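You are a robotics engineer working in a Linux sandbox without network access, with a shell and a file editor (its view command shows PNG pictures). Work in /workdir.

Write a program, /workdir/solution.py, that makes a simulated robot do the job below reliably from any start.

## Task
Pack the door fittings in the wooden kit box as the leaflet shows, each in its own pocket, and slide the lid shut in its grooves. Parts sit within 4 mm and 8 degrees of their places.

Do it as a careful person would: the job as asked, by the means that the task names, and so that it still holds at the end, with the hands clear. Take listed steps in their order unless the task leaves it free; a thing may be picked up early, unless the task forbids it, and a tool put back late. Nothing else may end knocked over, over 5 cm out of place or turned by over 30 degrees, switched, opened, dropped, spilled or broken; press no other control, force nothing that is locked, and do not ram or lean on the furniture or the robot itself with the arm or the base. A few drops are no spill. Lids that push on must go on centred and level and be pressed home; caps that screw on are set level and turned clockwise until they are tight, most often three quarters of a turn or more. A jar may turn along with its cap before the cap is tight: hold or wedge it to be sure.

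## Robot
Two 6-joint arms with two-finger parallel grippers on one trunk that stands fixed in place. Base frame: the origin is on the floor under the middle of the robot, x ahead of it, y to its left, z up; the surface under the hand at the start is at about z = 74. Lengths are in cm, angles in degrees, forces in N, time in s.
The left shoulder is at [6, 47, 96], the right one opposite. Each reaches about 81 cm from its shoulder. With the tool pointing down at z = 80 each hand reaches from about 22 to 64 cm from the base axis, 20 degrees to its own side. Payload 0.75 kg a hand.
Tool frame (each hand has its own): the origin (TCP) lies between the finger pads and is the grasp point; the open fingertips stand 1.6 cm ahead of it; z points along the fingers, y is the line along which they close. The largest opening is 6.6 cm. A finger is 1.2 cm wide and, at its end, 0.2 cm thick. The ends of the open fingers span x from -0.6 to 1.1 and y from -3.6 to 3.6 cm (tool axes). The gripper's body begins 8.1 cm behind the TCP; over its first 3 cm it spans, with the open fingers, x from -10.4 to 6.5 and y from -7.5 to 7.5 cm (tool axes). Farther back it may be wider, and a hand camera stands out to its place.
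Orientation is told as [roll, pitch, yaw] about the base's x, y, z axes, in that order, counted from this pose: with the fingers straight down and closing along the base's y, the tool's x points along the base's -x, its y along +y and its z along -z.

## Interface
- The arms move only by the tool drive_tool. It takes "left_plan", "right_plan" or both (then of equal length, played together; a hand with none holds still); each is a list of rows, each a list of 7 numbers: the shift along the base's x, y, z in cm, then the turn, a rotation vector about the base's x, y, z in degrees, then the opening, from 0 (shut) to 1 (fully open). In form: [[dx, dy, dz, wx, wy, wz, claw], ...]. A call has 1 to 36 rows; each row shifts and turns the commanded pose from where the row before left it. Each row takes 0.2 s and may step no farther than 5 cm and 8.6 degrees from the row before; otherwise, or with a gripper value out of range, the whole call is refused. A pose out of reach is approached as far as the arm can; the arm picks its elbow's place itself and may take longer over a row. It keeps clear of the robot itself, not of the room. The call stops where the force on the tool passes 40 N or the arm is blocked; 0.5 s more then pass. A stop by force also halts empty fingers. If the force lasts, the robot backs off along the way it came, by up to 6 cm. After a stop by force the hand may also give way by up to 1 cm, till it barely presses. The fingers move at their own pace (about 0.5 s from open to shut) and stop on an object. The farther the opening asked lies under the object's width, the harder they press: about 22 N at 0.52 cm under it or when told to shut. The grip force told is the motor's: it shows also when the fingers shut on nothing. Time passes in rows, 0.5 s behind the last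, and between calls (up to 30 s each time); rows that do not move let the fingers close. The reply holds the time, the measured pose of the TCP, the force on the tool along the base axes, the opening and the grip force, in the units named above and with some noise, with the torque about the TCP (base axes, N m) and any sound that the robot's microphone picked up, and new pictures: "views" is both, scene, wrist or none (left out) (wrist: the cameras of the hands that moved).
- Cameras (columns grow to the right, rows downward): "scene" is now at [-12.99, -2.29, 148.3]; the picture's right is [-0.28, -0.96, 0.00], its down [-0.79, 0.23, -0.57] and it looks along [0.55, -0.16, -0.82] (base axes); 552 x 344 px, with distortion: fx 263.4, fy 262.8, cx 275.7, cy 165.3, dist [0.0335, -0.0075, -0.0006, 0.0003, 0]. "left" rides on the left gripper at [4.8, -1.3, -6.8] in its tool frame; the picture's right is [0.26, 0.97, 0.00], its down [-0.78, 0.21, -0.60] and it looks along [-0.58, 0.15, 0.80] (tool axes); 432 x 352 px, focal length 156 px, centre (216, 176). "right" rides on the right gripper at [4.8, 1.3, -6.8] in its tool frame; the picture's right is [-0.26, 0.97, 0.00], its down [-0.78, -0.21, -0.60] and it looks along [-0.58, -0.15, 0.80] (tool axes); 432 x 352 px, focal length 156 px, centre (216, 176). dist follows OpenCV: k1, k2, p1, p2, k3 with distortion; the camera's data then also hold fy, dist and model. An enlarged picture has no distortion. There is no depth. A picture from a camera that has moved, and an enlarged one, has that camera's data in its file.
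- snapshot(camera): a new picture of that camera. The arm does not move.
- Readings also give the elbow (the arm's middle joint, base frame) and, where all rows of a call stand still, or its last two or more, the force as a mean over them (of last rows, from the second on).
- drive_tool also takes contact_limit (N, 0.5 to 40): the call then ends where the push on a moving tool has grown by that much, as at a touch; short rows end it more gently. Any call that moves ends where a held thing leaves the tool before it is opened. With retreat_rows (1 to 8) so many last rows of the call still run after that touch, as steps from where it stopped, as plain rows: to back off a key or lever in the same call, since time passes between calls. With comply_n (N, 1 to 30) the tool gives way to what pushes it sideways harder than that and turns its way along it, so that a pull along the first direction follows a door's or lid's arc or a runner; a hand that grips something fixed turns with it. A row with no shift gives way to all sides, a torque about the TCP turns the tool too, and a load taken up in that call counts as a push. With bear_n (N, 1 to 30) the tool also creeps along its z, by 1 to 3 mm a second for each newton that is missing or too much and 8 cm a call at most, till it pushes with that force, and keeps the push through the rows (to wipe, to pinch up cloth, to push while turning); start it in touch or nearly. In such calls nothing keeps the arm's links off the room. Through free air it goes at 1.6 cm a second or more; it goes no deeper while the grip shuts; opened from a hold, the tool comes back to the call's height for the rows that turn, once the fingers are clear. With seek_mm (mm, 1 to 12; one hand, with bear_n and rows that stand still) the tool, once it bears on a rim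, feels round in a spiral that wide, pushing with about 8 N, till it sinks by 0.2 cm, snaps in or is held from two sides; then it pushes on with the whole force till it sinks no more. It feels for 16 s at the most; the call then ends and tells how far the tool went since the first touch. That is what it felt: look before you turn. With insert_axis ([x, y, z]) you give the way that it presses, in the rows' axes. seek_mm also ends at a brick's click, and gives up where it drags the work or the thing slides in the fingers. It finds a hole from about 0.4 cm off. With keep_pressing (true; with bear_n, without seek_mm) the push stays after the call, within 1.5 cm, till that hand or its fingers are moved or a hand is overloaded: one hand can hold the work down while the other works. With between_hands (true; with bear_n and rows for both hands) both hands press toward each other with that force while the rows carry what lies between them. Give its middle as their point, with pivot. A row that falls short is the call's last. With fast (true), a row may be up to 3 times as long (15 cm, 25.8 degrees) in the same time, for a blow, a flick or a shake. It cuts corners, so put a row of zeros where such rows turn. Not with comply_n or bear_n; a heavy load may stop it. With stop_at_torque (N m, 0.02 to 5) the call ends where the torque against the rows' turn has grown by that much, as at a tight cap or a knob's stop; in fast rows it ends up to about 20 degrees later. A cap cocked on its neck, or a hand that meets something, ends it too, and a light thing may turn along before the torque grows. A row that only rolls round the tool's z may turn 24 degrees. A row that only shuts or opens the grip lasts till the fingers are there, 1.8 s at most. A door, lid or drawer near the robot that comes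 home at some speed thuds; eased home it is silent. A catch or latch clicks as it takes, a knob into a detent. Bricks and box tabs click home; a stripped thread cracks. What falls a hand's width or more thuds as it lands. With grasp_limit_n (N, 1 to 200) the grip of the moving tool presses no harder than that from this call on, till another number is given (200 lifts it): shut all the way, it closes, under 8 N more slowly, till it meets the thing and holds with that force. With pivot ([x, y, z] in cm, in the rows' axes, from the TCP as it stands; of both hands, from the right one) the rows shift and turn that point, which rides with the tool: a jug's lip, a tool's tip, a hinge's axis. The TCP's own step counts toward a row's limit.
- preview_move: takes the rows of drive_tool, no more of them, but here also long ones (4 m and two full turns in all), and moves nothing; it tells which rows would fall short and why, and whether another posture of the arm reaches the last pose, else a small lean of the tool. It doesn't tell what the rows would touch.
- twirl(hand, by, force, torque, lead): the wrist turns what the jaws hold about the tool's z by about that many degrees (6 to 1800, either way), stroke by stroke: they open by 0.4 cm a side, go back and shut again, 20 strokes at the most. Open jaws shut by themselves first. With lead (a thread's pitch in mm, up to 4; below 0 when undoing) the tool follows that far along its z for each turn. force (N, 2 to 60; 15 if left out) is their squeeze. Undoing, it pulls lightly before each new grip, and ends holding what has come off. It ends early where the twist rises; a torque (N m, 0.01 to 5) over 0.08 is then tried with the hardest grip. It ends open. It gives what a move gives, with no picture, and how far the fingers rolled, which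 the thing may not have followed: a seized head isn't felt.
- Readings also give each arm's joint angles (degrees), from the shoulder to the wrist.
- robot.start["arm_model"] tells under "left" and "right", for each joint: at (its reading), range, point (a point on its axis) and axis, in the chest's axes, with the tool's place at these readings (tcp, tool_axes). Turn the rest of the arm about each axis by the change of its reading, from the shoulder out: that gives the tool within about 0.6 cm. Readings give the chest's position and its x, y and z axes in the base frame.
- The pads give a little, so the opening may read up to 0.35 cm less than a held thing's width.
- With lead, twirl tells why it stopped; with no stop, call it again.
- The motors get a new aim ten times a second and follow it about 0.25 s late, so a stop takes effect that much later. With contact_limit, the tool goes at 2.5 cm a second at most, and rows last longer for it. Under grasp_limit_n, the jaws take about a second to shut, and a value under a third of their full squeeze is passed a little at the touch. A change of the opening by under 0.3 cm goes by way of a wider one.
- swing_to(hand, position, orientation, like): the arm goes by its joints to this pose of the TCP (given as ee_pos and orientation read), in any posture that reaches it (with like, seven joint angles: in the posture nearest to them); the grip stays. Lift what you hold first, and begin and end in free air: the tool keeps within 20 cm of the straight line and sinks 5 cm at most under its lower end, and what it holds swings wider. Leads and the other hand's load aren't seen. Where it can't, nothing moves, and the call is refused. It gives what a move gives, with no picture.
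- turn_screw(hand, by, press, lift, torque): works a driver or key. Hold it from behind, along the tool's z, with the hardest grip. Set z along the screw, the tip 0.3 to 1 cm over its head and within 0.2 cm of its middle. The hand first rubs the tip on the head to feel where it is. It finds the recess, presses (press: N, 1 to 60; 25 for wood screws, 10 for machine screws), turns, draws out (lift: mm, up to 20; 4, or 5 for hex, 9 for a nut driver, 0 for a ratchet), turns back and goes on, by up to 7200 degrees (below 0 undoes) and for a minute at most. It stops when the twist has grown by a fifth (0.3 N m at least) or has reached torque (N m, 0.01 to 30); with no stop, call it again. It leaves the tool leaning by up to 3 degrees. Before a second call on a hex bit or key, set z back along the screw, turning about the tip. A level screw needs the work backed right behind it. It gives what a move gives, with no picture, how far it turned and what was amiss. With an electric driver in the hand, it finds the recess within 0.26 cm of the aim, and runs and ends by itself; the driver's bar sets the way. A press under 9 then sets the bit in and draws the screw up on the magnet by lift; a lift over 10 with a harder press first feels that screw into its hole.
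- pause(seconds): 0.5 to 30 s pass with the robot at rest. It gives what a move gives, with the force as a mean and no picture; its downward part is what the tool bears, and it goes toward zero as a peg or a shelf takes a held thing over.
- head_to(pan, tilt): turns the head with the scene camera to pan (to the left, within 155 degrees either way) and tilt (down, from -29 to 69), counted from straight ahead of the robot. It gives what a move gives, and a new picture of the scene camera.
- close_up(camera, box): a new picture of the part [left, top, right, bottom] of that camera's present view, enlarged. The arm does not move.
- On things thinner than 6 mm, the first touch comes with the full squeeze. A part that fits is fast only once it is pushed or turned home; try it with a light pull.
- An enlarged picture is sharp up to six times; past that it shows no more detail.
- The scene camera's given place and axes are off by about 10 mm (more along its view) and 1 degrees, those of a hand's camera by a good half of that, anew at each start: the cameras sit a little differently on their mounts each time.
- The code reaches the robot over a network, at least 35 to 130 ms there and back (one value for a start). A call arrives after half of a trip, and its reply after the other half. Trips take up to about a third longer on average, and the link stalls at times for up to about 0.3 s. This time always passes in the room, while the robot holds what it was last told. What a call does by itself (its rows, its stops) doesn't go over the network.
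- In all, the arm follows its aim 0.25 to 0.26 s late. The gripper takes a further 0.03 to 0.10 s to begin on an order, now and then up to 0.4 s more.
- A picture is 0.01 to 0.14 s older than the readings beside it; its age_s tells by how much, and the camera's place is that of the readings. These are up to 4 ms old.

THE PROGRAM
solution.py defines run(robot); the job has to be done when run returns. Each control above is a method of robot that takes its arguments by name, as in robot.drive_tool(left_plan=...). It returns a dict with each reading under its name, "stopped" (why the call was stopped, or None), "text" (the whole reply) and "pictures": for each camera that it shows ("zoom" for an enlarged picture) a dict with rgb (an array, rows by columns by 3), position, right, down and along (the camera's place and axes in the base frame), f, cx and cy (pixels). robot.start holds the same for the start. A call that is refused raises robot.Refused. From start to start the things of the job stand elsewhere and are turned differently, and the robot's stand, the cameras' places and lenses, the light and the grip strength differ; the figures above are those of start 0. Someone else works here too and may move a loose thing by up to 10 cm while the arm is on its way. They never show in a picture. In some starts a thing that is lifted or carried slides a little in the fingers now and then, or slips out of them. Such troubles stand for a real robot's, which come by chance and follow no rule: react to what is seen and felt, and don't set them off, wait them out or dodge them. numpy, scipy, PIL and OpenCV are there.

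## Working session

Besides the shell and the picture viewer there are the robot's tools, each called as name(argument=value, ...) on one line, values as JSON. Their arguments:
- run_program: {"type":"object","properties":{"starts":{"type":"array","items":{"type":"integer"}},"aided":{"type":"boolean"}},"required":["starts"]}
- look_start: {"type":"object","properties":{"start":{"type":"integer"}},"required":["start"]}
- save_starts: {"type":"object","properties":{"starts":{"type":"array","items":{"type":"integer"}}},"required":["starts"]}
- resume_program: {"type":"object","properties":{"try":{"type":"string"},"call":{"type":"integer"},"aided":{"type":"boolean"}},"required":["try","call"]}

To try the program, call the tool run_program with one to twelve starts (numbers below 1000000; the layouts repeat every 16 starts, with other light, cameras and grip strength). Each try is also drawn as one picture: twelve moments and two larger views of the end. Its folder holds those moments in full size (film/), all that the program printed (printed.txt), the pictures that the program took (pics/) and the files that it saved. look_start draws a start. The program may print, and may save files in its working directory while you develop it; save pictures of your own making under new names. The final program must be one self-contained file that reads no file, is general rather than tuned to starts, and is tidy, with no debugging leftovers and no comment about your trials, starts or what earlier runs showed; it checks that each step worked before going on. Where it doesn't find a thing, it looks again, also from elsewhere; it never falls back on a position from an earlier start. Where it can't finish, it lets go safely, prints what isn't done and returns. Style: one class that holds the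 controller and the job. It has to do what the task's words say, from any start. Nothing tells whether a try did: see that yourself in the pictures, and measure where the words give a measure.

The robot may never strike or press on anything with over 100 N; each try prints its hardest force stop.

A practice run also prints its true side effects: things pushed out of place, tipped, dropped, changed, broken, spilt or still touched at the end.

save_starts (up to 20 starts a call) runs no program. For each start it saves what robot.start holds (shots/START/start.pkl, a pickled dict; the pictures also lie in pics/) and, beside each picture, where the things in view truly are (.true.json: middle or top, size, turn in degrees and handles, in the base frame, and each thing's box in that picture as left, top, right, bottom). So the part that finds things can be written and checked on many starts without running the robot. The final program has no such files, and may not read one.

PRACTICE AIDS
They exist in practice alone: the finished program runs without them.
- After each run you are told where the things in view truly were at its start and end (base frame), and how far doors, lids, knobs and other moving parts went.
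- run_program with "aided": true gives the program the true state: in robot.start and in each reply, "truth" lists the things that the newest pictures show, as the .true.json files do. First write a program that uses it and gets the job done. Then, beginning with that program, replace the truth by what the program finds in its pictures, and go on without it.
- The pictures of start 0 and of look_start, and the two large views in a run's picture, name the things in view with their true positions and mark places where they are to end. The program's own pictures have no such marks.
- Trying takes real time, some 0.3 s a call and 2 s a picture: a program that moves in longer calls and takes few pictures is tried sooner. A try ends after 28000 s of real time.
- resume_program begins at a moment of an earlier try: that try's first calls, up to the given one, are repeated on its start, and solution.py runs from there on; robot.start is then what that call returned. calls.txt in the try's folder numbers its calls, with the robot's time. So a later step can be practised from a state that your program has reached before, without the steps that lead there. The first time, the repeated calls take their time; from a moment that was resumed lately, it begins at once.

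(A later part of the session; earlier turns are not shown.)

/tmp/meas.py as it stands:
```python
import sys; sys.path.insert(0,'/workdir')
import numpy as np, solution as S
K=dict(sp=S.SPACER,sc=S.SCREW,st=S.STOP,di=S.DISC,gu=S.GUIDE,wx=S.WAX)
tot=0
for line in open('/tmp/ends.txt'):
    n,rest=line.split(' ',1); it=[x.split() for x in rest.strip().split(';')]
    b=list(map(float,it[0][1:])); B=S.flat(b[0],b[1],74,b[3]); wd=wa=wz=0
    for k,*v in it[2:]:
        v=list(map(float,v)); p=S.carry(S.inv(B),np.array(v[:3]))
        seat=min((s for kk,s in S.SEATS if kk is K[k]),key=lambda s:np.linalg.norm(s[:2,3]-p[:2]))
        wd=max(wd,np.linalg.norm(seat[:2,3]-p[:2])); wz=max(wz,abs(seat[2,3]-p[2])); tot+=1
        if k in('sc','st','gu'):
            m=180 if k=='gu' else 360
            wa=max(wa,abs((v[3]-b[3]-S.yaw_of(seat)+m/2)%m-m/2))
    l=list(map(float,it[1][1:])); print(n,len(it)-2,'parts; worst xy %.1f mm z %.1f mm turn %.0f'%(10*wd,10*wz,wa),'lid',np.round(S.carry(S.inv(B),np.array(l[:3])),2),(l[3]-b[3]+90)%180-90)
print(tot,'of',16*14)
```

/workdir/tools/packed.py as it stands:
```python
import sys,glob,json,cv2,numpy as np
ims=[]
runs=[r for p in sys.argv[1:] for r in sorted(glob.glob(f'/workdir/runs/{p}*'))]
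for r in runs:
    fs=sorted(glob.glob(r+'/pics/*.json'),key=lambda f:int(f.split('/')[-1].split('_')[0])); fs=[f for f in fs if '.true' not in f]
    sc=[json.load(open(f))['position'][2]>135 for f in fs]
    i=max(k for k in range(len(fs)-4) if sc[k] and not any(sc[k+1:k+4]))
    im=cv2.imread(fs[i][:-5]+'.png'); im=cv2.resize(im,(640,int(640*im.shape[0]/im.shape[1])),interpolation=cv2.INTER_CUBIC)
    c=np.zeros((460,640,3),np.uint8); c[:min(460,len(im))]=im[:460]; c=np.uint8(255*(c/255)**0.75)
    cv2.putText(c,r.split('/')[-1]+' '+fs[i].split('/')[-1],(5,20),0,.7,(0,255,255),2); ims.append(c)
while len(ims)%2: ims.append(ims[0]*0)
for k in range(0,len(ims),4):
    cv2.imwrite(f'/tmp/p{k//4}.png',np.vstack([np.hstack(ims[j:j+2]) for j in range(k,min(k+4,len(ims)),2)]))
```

View /tmp/p0.png

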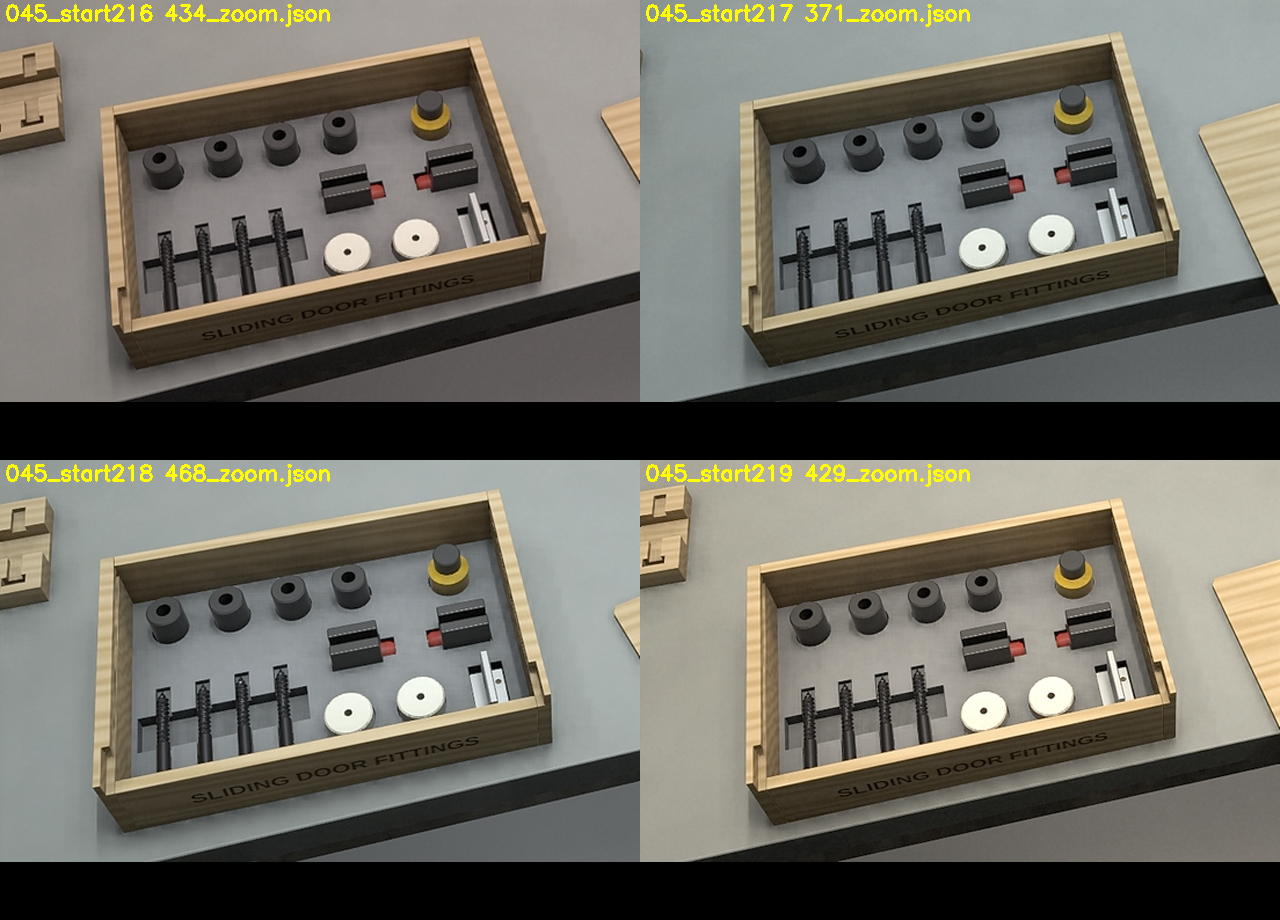

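View /tmp/p1.png

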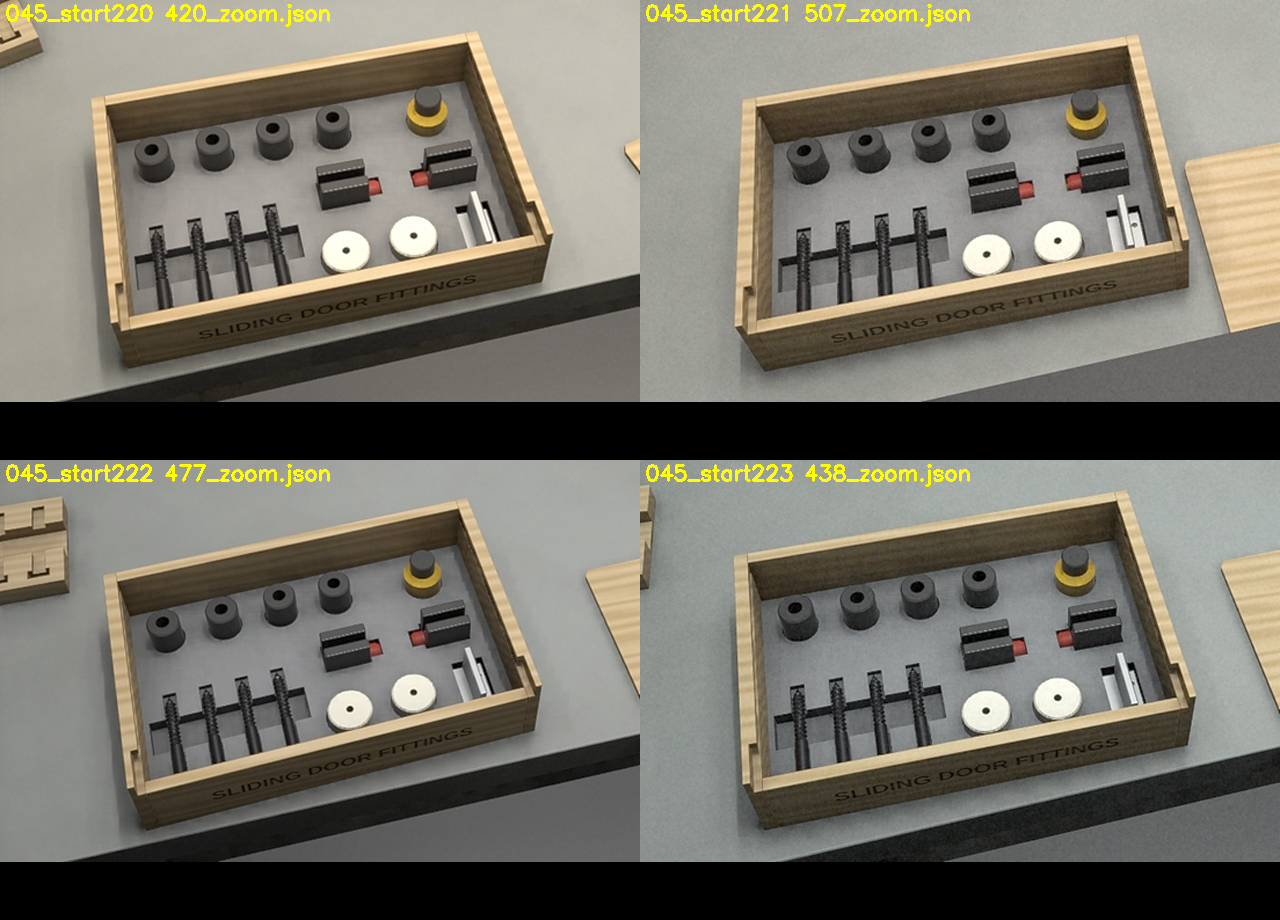

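run_program(starts=[224,225,226,227,228,229,230,231])

```text
start 224: the program ran to its end; ended at 947 s after 397 calls; force stops 0; side effects: none; picture: runs/046_start224/film.png
truly, at the start (base frame, cm): wooden kit box middle [59.1, -4.6, 77.4], turned -87.0 degrees; sliding lid middle [36.0, -5.3, 75.2], turned -91.0 degrees; wall spacer middle [29.4, 29.0, 75.9], turned -141.0 degrees; wall spacer middle [34.7, 28.0, 75.9], turned -63.0 degrees; wall spacer middle [28.2, 12.9, 75.9], turned 19.0 degrees; wall spacer middle [40.1, 25.1, 75.9], turned -42.0 degrees; coach screw middle [54.6, 25.0, 75.2], turned 173.0 degrees; coach screw middle [43.0, 16.6, 74.6], turned 124.0 degrees; coach screw middle [57.6, 32.1, 74.6], turned -91.0 degrees; coach screw middle [60.5, 13.4, 74.6], turned 89.0 degrees; track stop middle [40.0, -32.8, 75.8], turned -47.0 degrees; track stop middle [32.8, -35.4, 75.8], turned -106.0 degrees; anti-jump disc middle [56.2, -25.3, 74.9], turned 16.0 degrees; anti-jump disc middle [58.2, -35.0, 74.9], turned -40.0 degrees; floor guide middle [70.1, -43.5, 75.7], turned -75.0 degrees; wax pot middle [66.6, -24.4, 76.3], turned 95.0 degrees
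truly, at the end (base frame, cm): wooden kit box middle [48.7, -8.7, 77.4], turned -88.0 degrees; sliding lid middle [48.3, -8.6, 80.8], turned -88.0 degrees; wall spacer middle [54.1, -6.4, 76.5], turned -128.0 degrees; wall spacer middle [54.2, -11.1, 76.5], turned 110.0 degrees; coach screw middle [44.9, -5.4, 76.0], turned -88.0 degrees; coach screw middle [44.7, 0.2, 76.0], turned -88.0 degrees; coach screw middle [44.6, 3.1, 76.0], turned -88.0 degrees; coach screw middle [44.9, -2.5, 76.0], turned -88.0 degrees; track stop middle [48.9, -11.3, 76.4], turned -88.0 degrees; track stop middle [49.2, -18.5, 76.4], turned 91.0 degrees; anti-jump disc middle [43.5, -15.2, 76.1], turned 16.0 degrees; anti-jump disc middle [43.5, -9.9, 76.1], turned -38.0 degrees; floor guide middle [43.9, -20.1, 76.3], turned -88.0 degrees; wax pot middle [54.3, -18.5, 76.9], turned 18.0 degrees
Setback: stopped in row 8 (right hand): the held thing left the tool; the commanded pose is now the measured one
Done: all fittings are in their pockets and the lid is shut.

start 225: the program ran to its end; ended at 1290 s after 565 calls; force stops 0; side effects: none; picture: runs/046_start225/film.png
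truly, at the start (base frame, cm): wooden kit box middle [61.1, -4.4, 77.4], turned 88.0 degrees; sliding lid middle [36.2, -4.5, 75.2], turned -89.0 degrees; wall spacer middle [33.6, 21.5, 75.9], turned 154.0 degrees; wall spacer middle [43.5, 19.3, 75.9], turned -159.0 degrees; wall spacer middle [30.0, 15.2, 75.9], turned -120.0 degrees; wall spacer middle [43.0, 13.7, 75.9], turned -45.0 degrees; coach screw middle [33.9, 26.9, 74.6], turned -97.0 degrees; coach screw middle [62.2, 20.8, 74.6], turned -103.0 degrees; coach screw middle [49.0, 32.7, 74.6], turned -79.0 degrees; coach screw middle [61.3, 13.4, 74.6], turned -86.0 degrees; track stop middle [52.4, -30.0, 75.8], turned -150.0 degrees; track stop middle [61.0, -37.4, 75.8], turned 142.0 degrees; anti-jump disc middle [46.0, -33.1, 74.9], turned 157.0 degrees; anti-jump disc middle [65.0, -29.3, 74.9], turned -58.0 degrees; floor guide middle [50.9, -23.9, 75.7], turned 114.0 degrees; wax pot middle [37.0, -32.5, 76.3], turned -146.0 degrees
truly, at the end (base frame, cm): wooden kit box middle [34.9, -8.0, 77.4], turned 87.0 degrees; sliding lid middle [35.3, -8.1, 80.8], turned -93.0 degrees; wall spacer middle [29.1, -14.3, 76.5], turned -150.0 degrees; wall spacer middle [29.3, -9.7, 76.5], turned 141.0 degrees; wall spacer middle [28.8, -18.9, 76.5], turned 15.0 degrees; wall spacer middle [29.5, -5.0, 76.5], turned -112.0 degrees; coach screw middle [37.9, -20.0, 76.0], turned 87.0 degrees; coach screw middle [38.4, -11.6, 76.0], turned 87.0 degrees; track stop middle [35.2, 1.9, 76.4], turned -93.0 degrees; track stop middle [34.8, -5.2, 76.4], turned 87.0 degrees; anti-jump disc middle [40.2, -7.1, 76.1], turned -173.0 degrees; anti-jump disc middle [40.5, -1.9, 76.1], turned 123.0 degrees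; floor guide middle [40.7, 3.0, 76.3], turned -93.0 degrees; wax pot middle [30.1, 2.2, 76.9], turned -67.0 degrees
Setback: the coach screw does not find its pocket
Setback: the coach screw does not find its pocket
Setback: the anti-jump disc is not where it was
Done: all fittings are in their pockets and the lid is shut.

start 226: the program ran to its end; ended at 974 s after 440 calls; force stops 0; side effects: none; picture: runs/046_start226/film.png
truly, at the start (base frame, cm): wooden kit box middle [64.5, -10.9, 77.4], turned -96.0 degrees; sliding lid middle [40.7, -15.9, 75.2], turned -91.0 degrees; wall spacer middle [48.2, 18.9, 75.9], turned -108.0 degrees; wall spacer middle [35.4, 23.9, 75.9], turned 99.0 degrees; wall spacer middle [38.7, 4.1, 75.9], turned -113.0 degrees; wall spacer middle [44.9, 24.5, 75.9], turned 102.0 degrees; coach screw middle [68.3, 16.7, 74.6], turned 72.0 degrees; coach screw middle [58.2, 19.2, 76.0], turned -90.0 degrees; coach screw middle [47.9, 10.7, 74.6], turned 154.0 degrees; coach screw middle [55.5, 26.5, 74.6], turned -85.0 degrees; track stop middle [60.2, -33.1, 75.8], turned 96.0 degrees; track stop middle [41.9, -36.4, 75.8], turned 17.0 degrees; anti-jump disc middle [49.6, -39.5, 74.9], turned 95.0 degrees; anti-jump disc middle [44.7, -48.6, 74.9], turned -152.0 degrees; floor guide middle [71.9, -33.5, 75.7], turned -50.0 degrees; wax pot middle [65.7, -36.9, 76.3], turned -20.0 degrees
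truly, at the end (base frame, cm): wooden kit box middle [48.2, -5.3, 77.4], turned -88.0 degrees; sliding lid middle [47.8, -5.2, 80.8], turned 92.0 degrees; wall spacer middle [53.8, -7.6, 76.5], turned -147.0 degrees; wall spacer middle [53.2, 6.2, 76.5], turned -30.0 degrees; wall spacer middle [53.6, -3.0, 76.5], turned -125.0 degrees; coach screw middle [44.5, -1.9, 76.0], turned -88.0 degrees; coach screw middle [44.1, 3.6, 76.0], turned -87.0 degrees; coach screw middle [44.0, 6.4, 76.0], turned -88.0 degrees; coach screw middle [44.2, 0.9, 76.0], turned -88.0 degrees; track stop middle [48.4, -8.0, 76.4], turned -88.0 degrees; track stop middle [48.8, -15.1, 76.4], turned 92.0 degrees; anti-jump disc middle [42.9, -6.6, 76.1], turned 105.0 degrees; anti-jump disc middle [43.2, -11.8, 76.1], turned -150.0 degrees; floor guide middle [43.4, -16.7, 76.3], turned -87.0 degrees; wax pot middle [53.8, -15.0, 76.9], turned -29.0 degrees
Done: all fittings are in their pockets and the lid is shut.

start 227: the program ran to its end; ended at 889 s after 386 calls; force stops 0; side effects: none; picture: runs/046_start227/film.png
truly, at the start (base frame, cm): wooden kit box middle [55.8, 0.7, 77.4], turned -93.0 degrees; sliding lid middle [34.6, -1.1, 75.2], turned -88.0 degrees; wall spacer middle [40.5, 21.2, 75.9], turned -8.0 degrees; wall spacer middle [63.7, 24.4, 75.9], turned -110.0 degrees; wall spacer middle [31.4, 27.9, 75.9], turned 32.0 degrees; wall spacer middle [29.1, 19.8, 75.9], turned -144.0 degrees; coach screw middle [48.3, 32.5, 76.0], turned -89.0 degrees; coach screw middle [48.4, 29.1, 76.0], turned -89.0 degrees; coach screw middle [44.1, 37.3, 74.6], turned -90.0 degrees; coach screw middle [39.0, 30.1, 74.6], turned -85.0 degrees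; track stop middle [33.9, -25.4, 75.8], turned 30.0 degrees; track stop middle [39.9, -24.6, 75.8], turned -73.0 degrees; anti-jump disc middle [55.2, -24.8, 74.9], turned 11.0 degrees; anti-jump disc middle [43.8, -36.8, 74.9], turned 167.0 degrees; floor guide middle [29.7, -39.5, 75.7], turned 84.0 degrees; wax pot middle [47.0, -24.5, 76.3], turned 132.0 degrees
truly, at the end (base frame, cm): wooden kit box middle [49.1, -1.0, 77.4], turned -91.0 degrees; sliding lid middle [48.7, -0.9, 80.8], turned 89.0 degrees; wall spacer middle [54.7, 5.5, 76.5], turned -37.0 degrees; wall spacer middle [54.5, -3.6, 76.5], turned -62.0 degrees; wall spacer middle [54.6, 1.0, 76.5], turned 147.0 degrees; coach screw middle [45.5, 5.2, 76.0], turned -91.0 degrees; coach screw middle [45.4, 2.5, 76.0], turned -91.0 degrees; coach screw middle [45.5, 8.0, 76.0], turned -91.0 degrees; track stop middle [49.1, -11.0, 76.4], turned 89.0 degrees; track stop middle [49.3, -3.7, 76.4], turned -91.0 degrees; anti-jump disc middle [43.7, -2.2, 76.1], turned 32.0 degrees; anti-jump disc middle [43.7, -7.3, 76.1], turned -156.0 degrees; floor guide middle [43.7, -12.3, 76.3], turned -91.0 degrees; nylon wheel middle [29.0, -90.5, 74.9], turned -90.0 degrees
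Setback: the fingers missed the floor guide
Done: all fittings are in their pockets and the lid is shut.

start 228: the program ran to its end; ended at 921 s after 422 calls; force stops 0; side effects: none; picture: runs/046_start228/film.png
truly, at the start (base frame, cm): wooden kit box middle [58.9, -8.4, 77.4], turned -89.0 degrees; sliding lid middle [37.5, -2.8, 75.2], turned -85.0 degrees; wall spacer middle [38.0, 28.8, 75.9], turned 13.0 degrees; wall spacer middle [37.5, 17.8, 75.9], turned 102.0 degrees; wall spacer middle [39.4, 24.0, 75.9], turned -131.0 degrees; wall spacer middle [42.2, 16.4, 75.9], turned 99.0 degrees; coach screw middle [46.4, 24.8, 74.6], turned -177.0 degrees; coach screw middle [53.2, 24.2, 76.0], turned -90.0 degrees; coach screw middle [63.0, 25.5, 74.6], turned 41.0 degrees; coach screw middle [61.4, 14.7, 74.6], turned -72.0 degrees; track stop middle [54.7, -36.0, 75.8], turned -92.0 degrees; track stop middle [38.7, -26.6, 75.8], turned -10.0 degrees; anti-jump disc middle [35.9, -37.9, 74.9], turned -142.0 degrees; anti-jump disc middle [46.0, -34.9, 74.9], turned 55.0 degrees; floor guide middle [49.7, -41.5, 75.7], turned -164.0 degrees; wax pot middle [56.5, -27.6, 76.3], turned -65.0 degrees
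truly, at the end (base frame, cm): wooden kit box middle [49.2, -8.6, 77.4], turned -89.0 degrees; sliding lid middle [48.8, -8.5, 80.8], turned -89.0 degrees; wall spacer middle [54.7, -11.1, 76.5], turned -52.0 degrees; wall spacer middle [54.3, 2.8, 76.5], turned -39.0 degrees; wall spacer middle [54.6, -6.3, 76.5], turned -167.0 degrees; coach screw middle [45.2, 0.4, 76.0], turned -89.0 degrees; coach screw middle [45.1, 3.2, 76.0], turned -89.0 degrees; coach screw middle [45.3, -2.5, 76.0], turned -89.0 degrees; coach screw middle [45.3, -5.2, 76.0], turned -89.0 degrees; track stop middle [49.5, -11.2, 76.4], turned -89.0 degrees; track stop middle [49.5, -18.5, 76.4], turned 91.0 degrees; anti-jump disc middle [43.9, -9.8, 76.1], turned -122.0 degrees; anti-jump disc middle [44.0, -14.9, 76.1], turned 86.0 degrees; floor guide middle [44.3, -19.9, 76.3], turned 91.0 degrees; wax pot middle [54.7, -18.4, 76.9], turned 0.0 degrees
Done: all fittings are in their pockets and the lid is shut.

start 229: the program ran to its end; ended at 1070 s after 473 calls; force stops 1, the hardest at 40 N; side effects: none; picture: runs/046_start229/film.png
truly, at the start (base frame, cm): wooden kit box middle [60.8, -4.8, 77.4], turned -89.0 degrees; sliding lid middle [36.1, -5.8, 75.2], turned -90.0 degrees; wall spacer middle [34.7, 22.0, 75.9], turned -60.0 degrees; wall spacer middle [35.0, 14.2, 75.9], turned -79.0 degrees; wall spacer middle [29.8, 13.8, 75.9], turned -129.0 degrees; wall spacer middle [39.5, 28.0, 75.9], turned 141.0 degrees; coach screw middle [62.1, 27.7, 74.6], turned -160.0 degrees; coach screw middle [32.1, 29.9, 74.6], turned 103.0 degrees; coach screw middle [57.6, 16.7, 74.6], turned 141.0 degrees; coach screw middle [39.4, 19.3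, 74.6], turned 0.0 degrees; track stop middle [40.3, -27.3, 75.8], turned 11.0 degrees; track stop middle [70.5, -31.9, 75.8], turned 34.0 degrees; anti-jump disc middle [54.7, -24.8, 74.9], turned -60.0 degrees; anti-jump disc middle [69.3, -47.5, 74.9], turned 97.0 degrees; floor guide middle [31.4, -35.2, 75.7], turned 4.0 degrees; wax pot middle [59.3, -37.8, 76.3], turned -177.0 degrees
truly, at the end (base frame, cm): wooden kit box middle [48.8, -8.7, 77.4], turned -90.0 degrees; sliding lid middle [48.4, -8.6, 80.8], turned -90.0 degrees; wall spacer middle [54.3, -11.3, 76.5], turned -10.0 degrees; wall spacer middle [54.3, -6.6, 76.5], turned -153.0 degrees; wall spacer middle [54.2, -2.1, 76.5], turned 104.0 degrees; coach screw middle [45.0, -2.5, 76.0], turned -90.0 degrees; coach screw middle [45.0, 0.3, 76.0], turned -90.0 degrees; coach screw middle [45.0, -5.3, 76.0], turned -90.0 degrees; coach screw middle [45.0, 3.2, 76.0], turned -90.0 degrees; track stop middle [48.9, -11.3, 76.4], turned -90.0 degrees; track stop middle [48.9, -18.6, 76.4], turned 90.0 degrees; anti-jump disc middle [43.4, -9.9, 76.1], turned 114.0 degrees; anti-jump disc middle [43.4, -15.0, 76.1], turned -38.0 degrees; floor guide middle [43.5, -20.0, 76.3], turned -90.0 degrees; wax pot middle [54.0, -18.7, 76.9], turned -92.0 degrees
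Setback: the fingers do not get round the coach screw
Setback: the coach screw does not find its pocket
Setback: the anti-jump disc is not where it was
Done: all fittings are in their pockets and the lid is shut.

start 230: the program ran to its end; ended at 955 s after 407 calls; force stops 1, the hardest at 40 N; side effects: none; picture: runs/046_start230/film.png
truly, at the start (base frame, cm): wooden kit box middle [54.5, -0.3, 77.4], turned -93.0 degrees; sliding lid middle [32.6, -4.1, 75.2], turned -95.0 degrees; wall spacer middle [32.5, 36.4, 75.9], turned -34.0 degrees; wall spacer middle [36.0, 27.3, 75.9], turned 162.0 degrees; wall spacer middle [40.2, 19.2, 75.9], turned -92.0 degrees; wall spacer middle [32.7, 21.5, 75.9], turned -146.0 degrees; coach screw middle [27.5, 21.1, 74.6], turned 174.0 degrees; coach screw middle [58.6, 29.8, 74.6], turned -85.0 degrees; coach screw middle [51.6, 35.2, 74.6], turned 90.0 degrees; coach screw middle [57.8, 22.9, 74.6], turned 150.0 degrees; track stop middle [58.7, -20.7, 75.8], turned 113.0 degrees; track stop middle [52.5, -38.5, 75.8], turned -114.0 degrees; anti-jump disc middle [37.0, -36.3, 74.9], turned -81.0 degrees; anti-jump disc middle [26.1, -34.1, 74.9], turned -26.0 degrees; floor guide middle [41.1, -29.4, 75.7], turned -84.0 degrees; wax pot middle [60.3, -33.5, 76.3], turned -171.0 degrees
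truly, at the end (base frame, cm): wooden kit box middle [48.0, -6.3, 77.4], turned -89.0 degrees; sliding lid middle [47.6, -6.2, 80.8], turned 91.0 degrees; wall spacer middle [53.4, -4.1, 76.5], turned -90.0 degrees; wall spacer middle [53.6, -8.9, 76.5], turned 170.0 degrees; coach screw middle [44.1, 2.6, 76.0], turned -89.0 degrees; coach screw middle [44.1, -0.1, 76.0], turned -89.0 degrees; coach screw middle [44.3, -3.0, 76.0], turned -89.0 degrees; coach screw middle [44.0, 5.4, 76.0], turned -89.0 degrees; track stop middle [48.5, -16.1, 76.4], turned 91.0 degrees; track stop middle [48.2, -9.0, 76.4], turned -89.0 degrees; anti-jump disc middle [42.8, -12.8, 76.1], turned -43.0 degrees; anti-jump disc middle [42.7, -7.7, 76.1], turned -14.0 degrees; floor guide middle [43.1, -17.7, 76.3], turned 91.0 degrees; wax pot middle [53.5, -16.2, 76.9], turned 107.0 degrees; nylon wheel middle [29.0, -90.5, 74.9], turned -90.0 degrees
Setback: the wax pot is not where it was
Done: all fittings are in their pockets and the lid is shut.

start 231: the program ran to its end; ended at 879 s after 394 calls; force stops 0; side effects: none; picture: runs/046_start231/film.png
truly, at the start (base frame, cm): wooden kit box middle [58.0, 6.4, 77.4], turned -87.0 degrees; sliding lid middle [35.6, 1.2, 75.2], turned -89.0 degrees; wall spacer middle [30.9, 39.8, 75.9], turned -24.0 degrees; wall spacer middle [34.7, 28.6, 75.9], turned 160.0 degrees; wall spacer middle [33.5, 21.2, 75.9], turned 99.0 degrees; wall spacer middle [39.7, 38.4, 75.9], turned 169.0 degrees; coach screw middle [63.4, 30.8, 74.6], turned 143.0 degrees; coach screw middle [52.2, 41.4, 74.6], turned 82.0 degrees; coach screw middle [40.6, 29.7, 74.6], turned 175.0 degrees; coach screw middle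 [42.4, 42.8, 74.6], turned -86.0 degrees; track stop middle [56.3, -15.3, 75.8], turned 52.0 degrees; track stop middle [63.8, -18.8, 75.8], turned 162.0 degrees; anti-jump disc middle [49.0, -33.3, 74.9], turned -35.0 degrees; anti-jump disc middle [35.3, -22.4, 74.9], turned 7.0 degrees; floor guide middle [46.6, -17.5, 75.7], turned -179.0 degrees; wax pot middle [41.3, -26.3, 76.3], turned 165.0 degrees
truly, at the end (base frame, cm): wooden kit box middle [48.4, -3.5, 77.4], turned -88.0 degrees; sliding lid middle [48.0, -3.4, 80.8], turned 92.0 degrees; wall spacer middle [53.5, 7.9, 76.5], turned -159.0 degrees; wall spacer middle [54.0, -5.8, 76.5], turned 105.0 degrees; wall spacer middle [53.8, -1.2, 76.5], turned 86.0 degrees; wall spacer middle [53.6, 3.4, 76.5], turned 143.0 degrees; coach screw middle [44.6, -0.2, 76.0], turned -88.0 degrees; coach screw middle [44.4, 5.4, 76.0], turned -88.0 degrees; coach screw middle [44.5, 2.5, 76.0], turned -88.0 degrees; track stop middle [48.7, -6.1, 76.4], turned -88.0 degrees; track stop middle [49.0, -13.4, 76.4], turned 92.0 degrees; anti-jump disc middle [43.3, -10.0, 76.1], turned -3.0 degrees; anti-jump disc middle [43.1, -4.9, 76.1], turned 20.0 degrees; wax pot middle [54.1, -13.3, 76.9], turned -125.0 degrees
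Setback: the coach screw is not where it was
Done: all fittings are in their pockets and the lid is shut.
```

```bash
cd /workdir && python3 tools/packed.py 046 && cat > /tmp/ends.txt <<'E'
216 box 48.0 -9.1 77.4 -89;lid 47.6 -9.1 80.8 -89;sp 53.3 -2.4 76.5 0;sp 53.5 -11.7 76.5 0;sp 53.4 -7.0 76.5 0;sp 53.2 2.3 76.5 0;st 48.2 -11.8 76.4 -89;wx 53.5 -19.0 76.9 0
217 box 47.8 -1.9 77.4 -88;lid 47.4 -1.9 80.8 -88;sp 52.9 9.5 76.5 0;sp 53.3 0.4 76.5 0;sp 53.4 -4.2 76.5 0;sp 53.0 5.0 76.5 0;sc 43.6 9.8 76.0 -88;sc 44.0 1.3 76.0 -88;st 48.4 -11.9 76.4 92;st 48.1 -4.5 76.4 -88;di 42.8 -8.4 76.1 0;di 42.6 -3.3 76.1 0;gu 43.1 -13.5 76.3 -88;wx 53.5 -11.8 76.9 0
218 box 48.9 -4.7 77.4 -88;lid 48.4 -4.6 80.8 -88;sp 54.0 6.7 76.5 0;sp 54.2 2.1 76.5 0;sp 54.3 -2.5 76.5 0;sp 54.4 -7.1 76.5 0;sc 45.0 1.5 76.0 91;sc 45.0 -1.3 76.0 -88;sc 44.8 7.1 76.0 -88;sc 44.9 4.3 76.0 -88;st 49.1 -7.3 76.4 -89;st 49.3 -14.5 76.4 92;wx 54.5 -14.5 76.9 0
219 box 47.9 -2.4 77.4 -87;lid 47.5 -2.4 80.8 -87;sp 53.6 -4.7 76.5 0;sp 53.1 4.5 76.5 0;sp 52.9 9.0 76.5 0;sp 53.3 -0.1 76.5 0;sc 44.0 0.8 76.0 -87;sc 43.9 3.6 76.0 -88;st 48.6 -12.3 76.4 93;st 48.3 -5.0 76.4 -87;di 43.0 -9.0 76.1 0;di 42.6 -3.9 76.1 0;gu 43.3 -14.0 76.3 -87;wx 53.7 -12.2 76.9 0
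220 box 48.7 -8.5 77.4 -89;lid 48.3 -8.4 80.8 -89;sp 54.0 -1.7 76.5 0;sp 54.1 -6.3 76.5 0;sp 54.2 -10.9 76.5 0;st 48.9 -11.2 76.4 -89;st 49.0 -18.4 76.4 91;gu 43.6 -19.8 76.3 91;wx 54.1 -18.4 76.9 0
221 box 48.7 0.1 77.4 -90;lid 48.3 0.2 80.8 -90;sp 54.1 2.2 76.5 0;sp 54.2 -2.4 76.5 0;sc 45.0 3.5 76.0 -90;sc 44.9 6.3 76.0 -89;st 49.0 -2.6 76.4 -89;st 49.0 -9.9 76.4 90;di 43.4 -1.1 76.1 0;di 43.5 -6.2 76.1 0;gu 43.6 -11.2 76.3 90
222 box 48.9 -7.8 77.4 -86;lid 48.5 -7.8 80.8 -86;sp 54.3 -5.5 76.5 0;sp 53.6 3.8 76.5 0;sp 54.6 -10.0 76.5 0;sc 44.8 -1.9 76.0 -86;sc 45.0 -4.6 76.0 94;sc 44.4 3.7 76.0 -86;sc 44.6 0.9 76.0 -86;st 49.8 -17.7 76.4 94;st 49.3 -10.5 76.4 -86;di 44.1 -14.5 76.1 0;di 43.7 -9.5 76.1 0;gu 44.5 -19.4 76.3 94;wx 54.9 -17.4 76.9 0
223 box 48.7 -9.1 77.4 -91;lid 48.2 -9.0 80.8 -91;sp 54.3 2.0 76.5 0;sp 54.2 -7.1 76.5 0;sp 54.1 -11.8 76.5 0;sc 45.0 2.7 76.0 -91;sc 45.0 -5.6 76.0 -91;sc 45.0 0.0 76.0 -91;sc 45.0 -2.8 76.0 -91;st 48.8 -18.9 76.4 89;st 48.8 -11.8 76.4 -90;di 43.3 -10.2 76.1 0;di 43.3 -15.4 76.1 0;gu 43.2 -20.4 76.3 -91;wx 53.8 -19.1 76.9 0
224 box 48.7 -8.7 77.4 -88;lid 48.3 -8.6 80.8 -88;sp 54.1 -6.4 76.5 0;sp 54.2 -11.1 76.5 0;sc 44.9 -5.4 76.0 -88;sc 44.7 0.2 76.0 -88;sc 44.6 3.1 76.0 -88;sc 44.9 -2.5 76.0 -88;st 48.9 -11.3 76.4 -88;st 49.2 -18.5 76.4 91;di 43.5 -15.2 76.1 0;di 43.5 -9.9 76.1 0;gu 43.9 -20.1 76.3 -88;wx 54.3 -18.5 76.9 0
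225 box 34.9 -8.0 77.4 87;lid 35.3 -8.1 80.8 -93;sp 29.1 -14.3 76.5 0;sp 29.3 -9.7 76.5 0;sp 28.8 -18.9 76.5 0;sp 29.5 -5.0 76.5 0;sc 37.9 -20.0 76.0 87;sc 38.4 -11.6 76.0 87;st 35.2 1.9 76.4 -93;st 34.8 -5.2 76.4 87;di 40.2 -7.1 76.1 0;di 40.5 -1.9 76.1 0;gu 40.7 3.0 76.3 -93;wx 30.1 2.2 76.9 0
226 box 48.2 -5.3 77.4 -88;lid 47.8 -5.2 80.8 92;sp 53.8 -7.6 76.5 0;sp 53.2 6.2 76.5 0;sp 53.6 -3.0 76.5 0;sc 44.5 -1.9 76.0 -88;sc 44.1 3.6 76.0 -87;sc 44.0 6.4 76.0 -88;sc 44.2 0.9 76.0 -88;st 48.4 -8.0 76.4 -88;st 48.8 -15.1 76.4 92;di 42.9 -6.6 76.1 0;di 43.2 -11.8 76.1 0;gu 43.4 -16.7 76.3 -87;wx 53.8 -15.0 76.9 0
227 box 49.1 -1.0 77.4 -91;lid 48.7 -0.9 80.8 89;sp 54.7 5.5 76.5 0;sp 54.5 -3.6 76.5 0;sp 54.6 1.0 76.5 0;sc 45.5 5.2 76.0 -91;sc 45.4 2.5 76.0 -91;sc 45.5 8.0 76.0 -91;st 49.1 -11.0 76.4 89;st 49.3 -3.7 76.4 -91;di 43.7 -2.2 76.1 0;di 43.7 -7.3 76.1 0;gu 43.7 -12.3 76.3 -91
228 box 49.2 -8.6 77.4 -89;lid 48.8 -8.5 80.8 -89;sp 54.7 -11.1 76.5 0;sp 54.3 2.8 76.5 0;sp 54.6 -6.3 76.5 0;sc 45.2 0.4 76.0 -89;sc 45.1 3.2 76.0 -89;sc 45.3 -2.5 76.0 -89;sc 45.3 -5.2 76.0 -89;st 49.5 -11.2 76.4 -89;st 49.5 -18.5 76.4 91;di 43.9 -9.8 76.1 0;di 44.0 -14.9 76.1 0;gu 44.3 -19.9 76.3 91;wx 54.7 -18.4 76.9 0
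229 box 48.8 -8.7 77.4 -90;lid 48.4 -8.6 80.8 -90;sp 54.3 -11.3 76.5 0;sp 54.3 -6.6 76.5 0;sp 54.2 -2.1 76.5 0;sc 45.0 -2.5 76.0 -90;sc 45.0 0.3 76.0 -90;sc 45.0 -5.3 76.0 -90;sc 45.0 3.2 76.0 -90;st 48.9 -11.3 76.4 -90;st 48.9 -18.6 76.4 90;di 43.4 -9.9 76.1 0;di 43.4 -15.0 76.1 0;gu 43.5 -20.0 76.3 -90;wx 54.0 -18.7 76.9 0
230 box 48.0 -6.3 77.4 -89;lid 47.6 -6.2 80.8 91;sp 53.4 -4.1 76.5 0;sp 53.6 -8.9 76.5 0;sc 44.1 2.6 76.0 -89;sc 44.1 -0.1 76.0 -89;sc 44.3 -3.0 76.0 -89;sc 44.0 5.4 76.0 -89;st 48.5 -16.1 76.4 91;st 48.2 -9.0 76.4 -89;di 42.8 -12.8 76.1 0;di 42.7 -7.7 76.1 0;gu 43.1 -17.7 76.3 91;wx 53.5 -16.2 76.9 0
231 box 48.4 -3.5 77.4 -88;lid 48.0 -3.4 80.8 92;sp 53.5 7.9 76.5 0;sp 54.0 -5.8 76.5 0;sp 53.8 -1.2 76.5 0;sp 53.6 3.4 76.5 0;sc 44.6 -0.2 76.0 -88;sc 44.4 5.4 76.0 -88;sc 44.5 2.5 76.0 -88;st 48.7 -6.1 76.4 -88;st 49.0 -13.4 76.4 92;di 43.3 -10.0 76.1 0;di 43.1 -4.9 76.1 0;wx 54.1 -13.3 76.9 0
E
sed -i "s/m=180 if k=='gu'/m=180 if k in('gu','sc')/" /tmp/meas.py; python3 /tmp/meas.py; for r in runs/045_* runs/046_*; do cmp -s solution.py $r/solution.py || echo differs $r; done; cat runs/04[56]_*/printed.txt | sed 's/in row.*hand)//' | sort | uniq -c
```

```text
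216 6 parts; worst xy 1.5 mm z 0.5 mm turn 0 lid [-0.01 -0.4   6.8 ] 0.0
217 12 parts; worst xy 1.6 mm z 0.5 mm turn 0 lid [-0.01 -0.4   6.8 ] 0.0
218 11 parts; worst xy 1.9 mm z 0.5 mm turn 1 lid [-0.12 -0.5   6.8 ] 0.0
219 12 parts; worst xy 1.2 mm z 0.5 mm turn 1 lid [-0.02 -0.4   6.8 ] 0.0
220 7 parts; worst xy 1.3 mm z 0.5 mm turn 0 lid [-0.11 -0.4   6.8 ] 0.0
221 9 parts; worst xy 1.6 mm z 0.5 mm turn 1 lid [-0.1 -0.4  6.8] 0.0
222 13 parts; worst xy 1.3 mm z 0.5 mm turn 0 lid [-0.03 -0.4   6.8 ] 0.0
223 13 parts; worst xy 2.7 mm z 0.5 mm turn 1 lid [-0.09 -0.5   6.8 ] 0.0
224 12 parts; worst xy 1.9 mm z 0.5 mm turn 1 lid [-0.11 -0.4   6.8 ] 0.0
225 12 parts; worst xy 1.2 mm z 0.5 mm turn 0 lid [-0.08 -0.4   6.8 ] 0.0
226 13 parts; worst xy 2.0 mm z 0.5 mm turn 1 lid [-0.11 -0.4   6.8 ] 0.0
227 11 parts; worst xy 1.3 mm z 0.5 mm turn 0 lid [-0.09 -0.4   6.8 ] 0.0
228 13 parts; worst xy 2.6 mm z 0.5 mm turn 0 lid [-0.11 -0.4   6.8 ] 0.0
229 13 parts; worst xy 1.9 mm z 0.5 mm turn 0 lid [-0.1 -0.4  6.8] 0.0
230 12 parts; worst xy 1.7 mm z 0.5 mm turn 0 lid [-0.11 -0.4   6.8 ] 0.0
231 12 parts; worst xy 1.3 mm z 0.5 mm turn 0 lid [-0.11 -0.4   6.8 ] 0.0
181 of 224
     16 Done: all fittings are in their pockets and the lid is shut.
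      4 Setback: stopped : the held thing left the tool; the commanded pose is now the measured one
      3 Setback: the anti-jump disc is not where it was
      1 Setback: the box is not where it was
      4 Setback: the coach screw does not find its pocket
      1 Setback: the coach screw is not where it was
      1 Setback: the fingers do not get round the coach screw
      1 Setback: the fingers missed the floor guide
      1 Setback: the wall spacer is not where it was
      1 Setback: the wax pot is not where it was
      2 Setback: there is no way to grip the coach screw
```

View /tmp/p0.png

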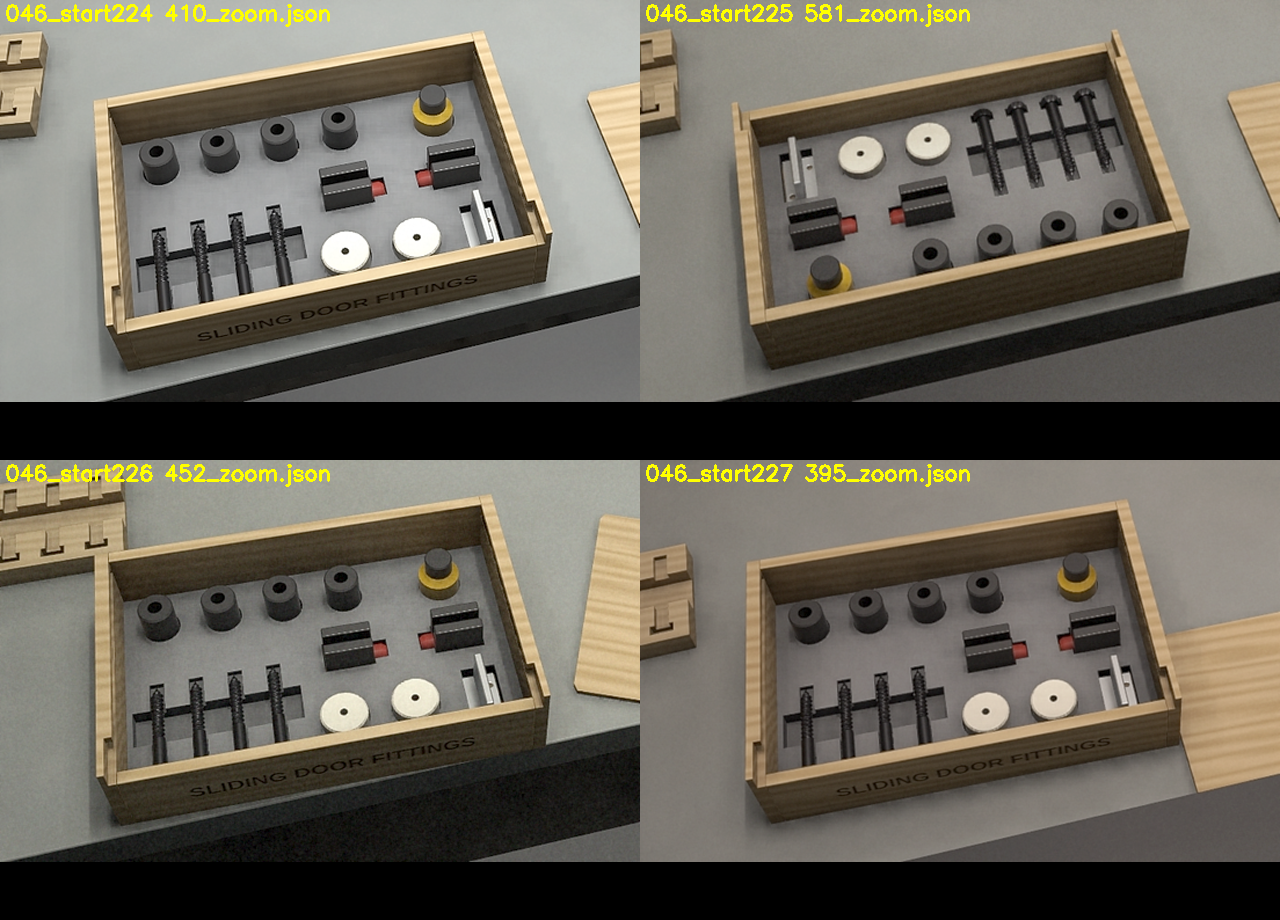

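View /tmp/p1.png

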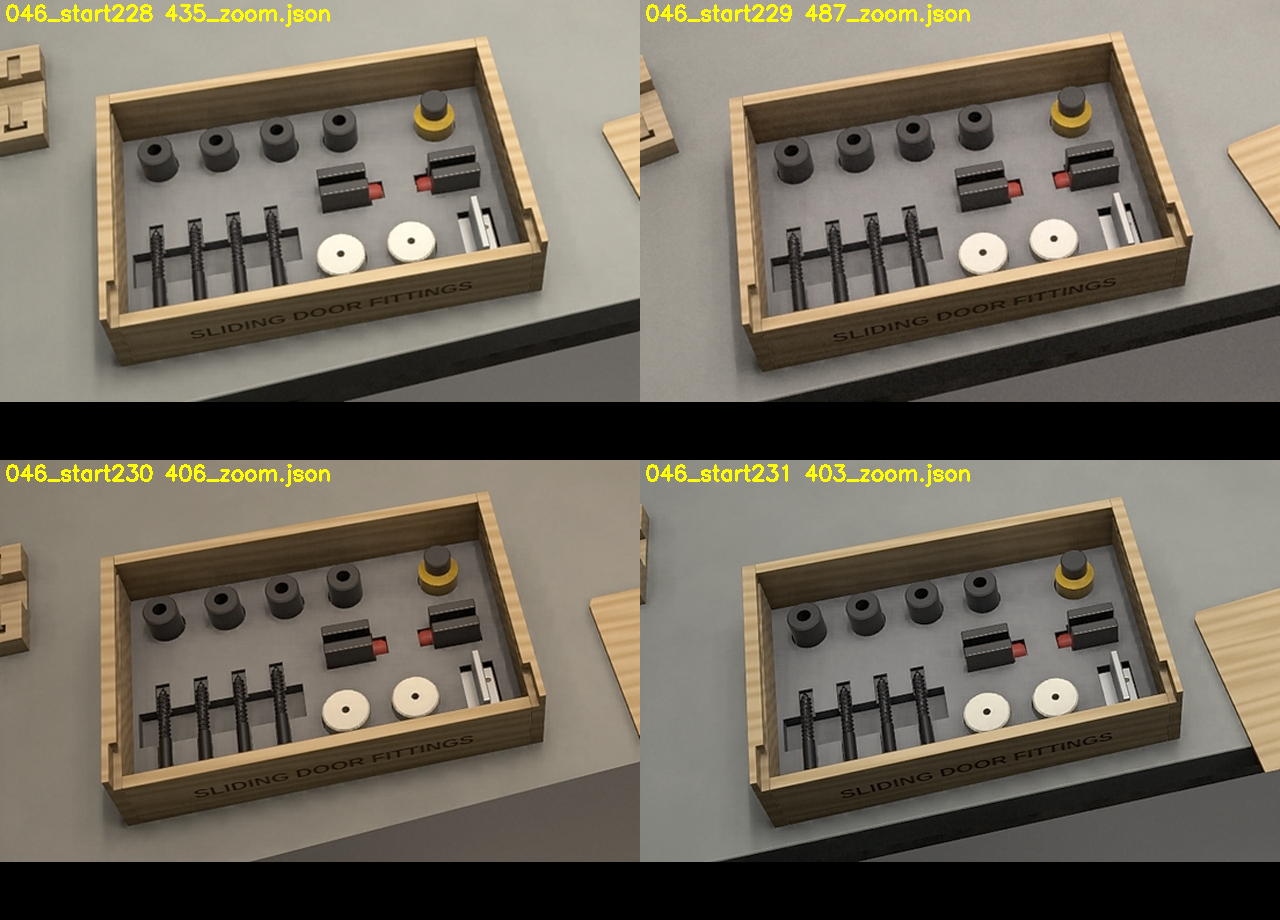

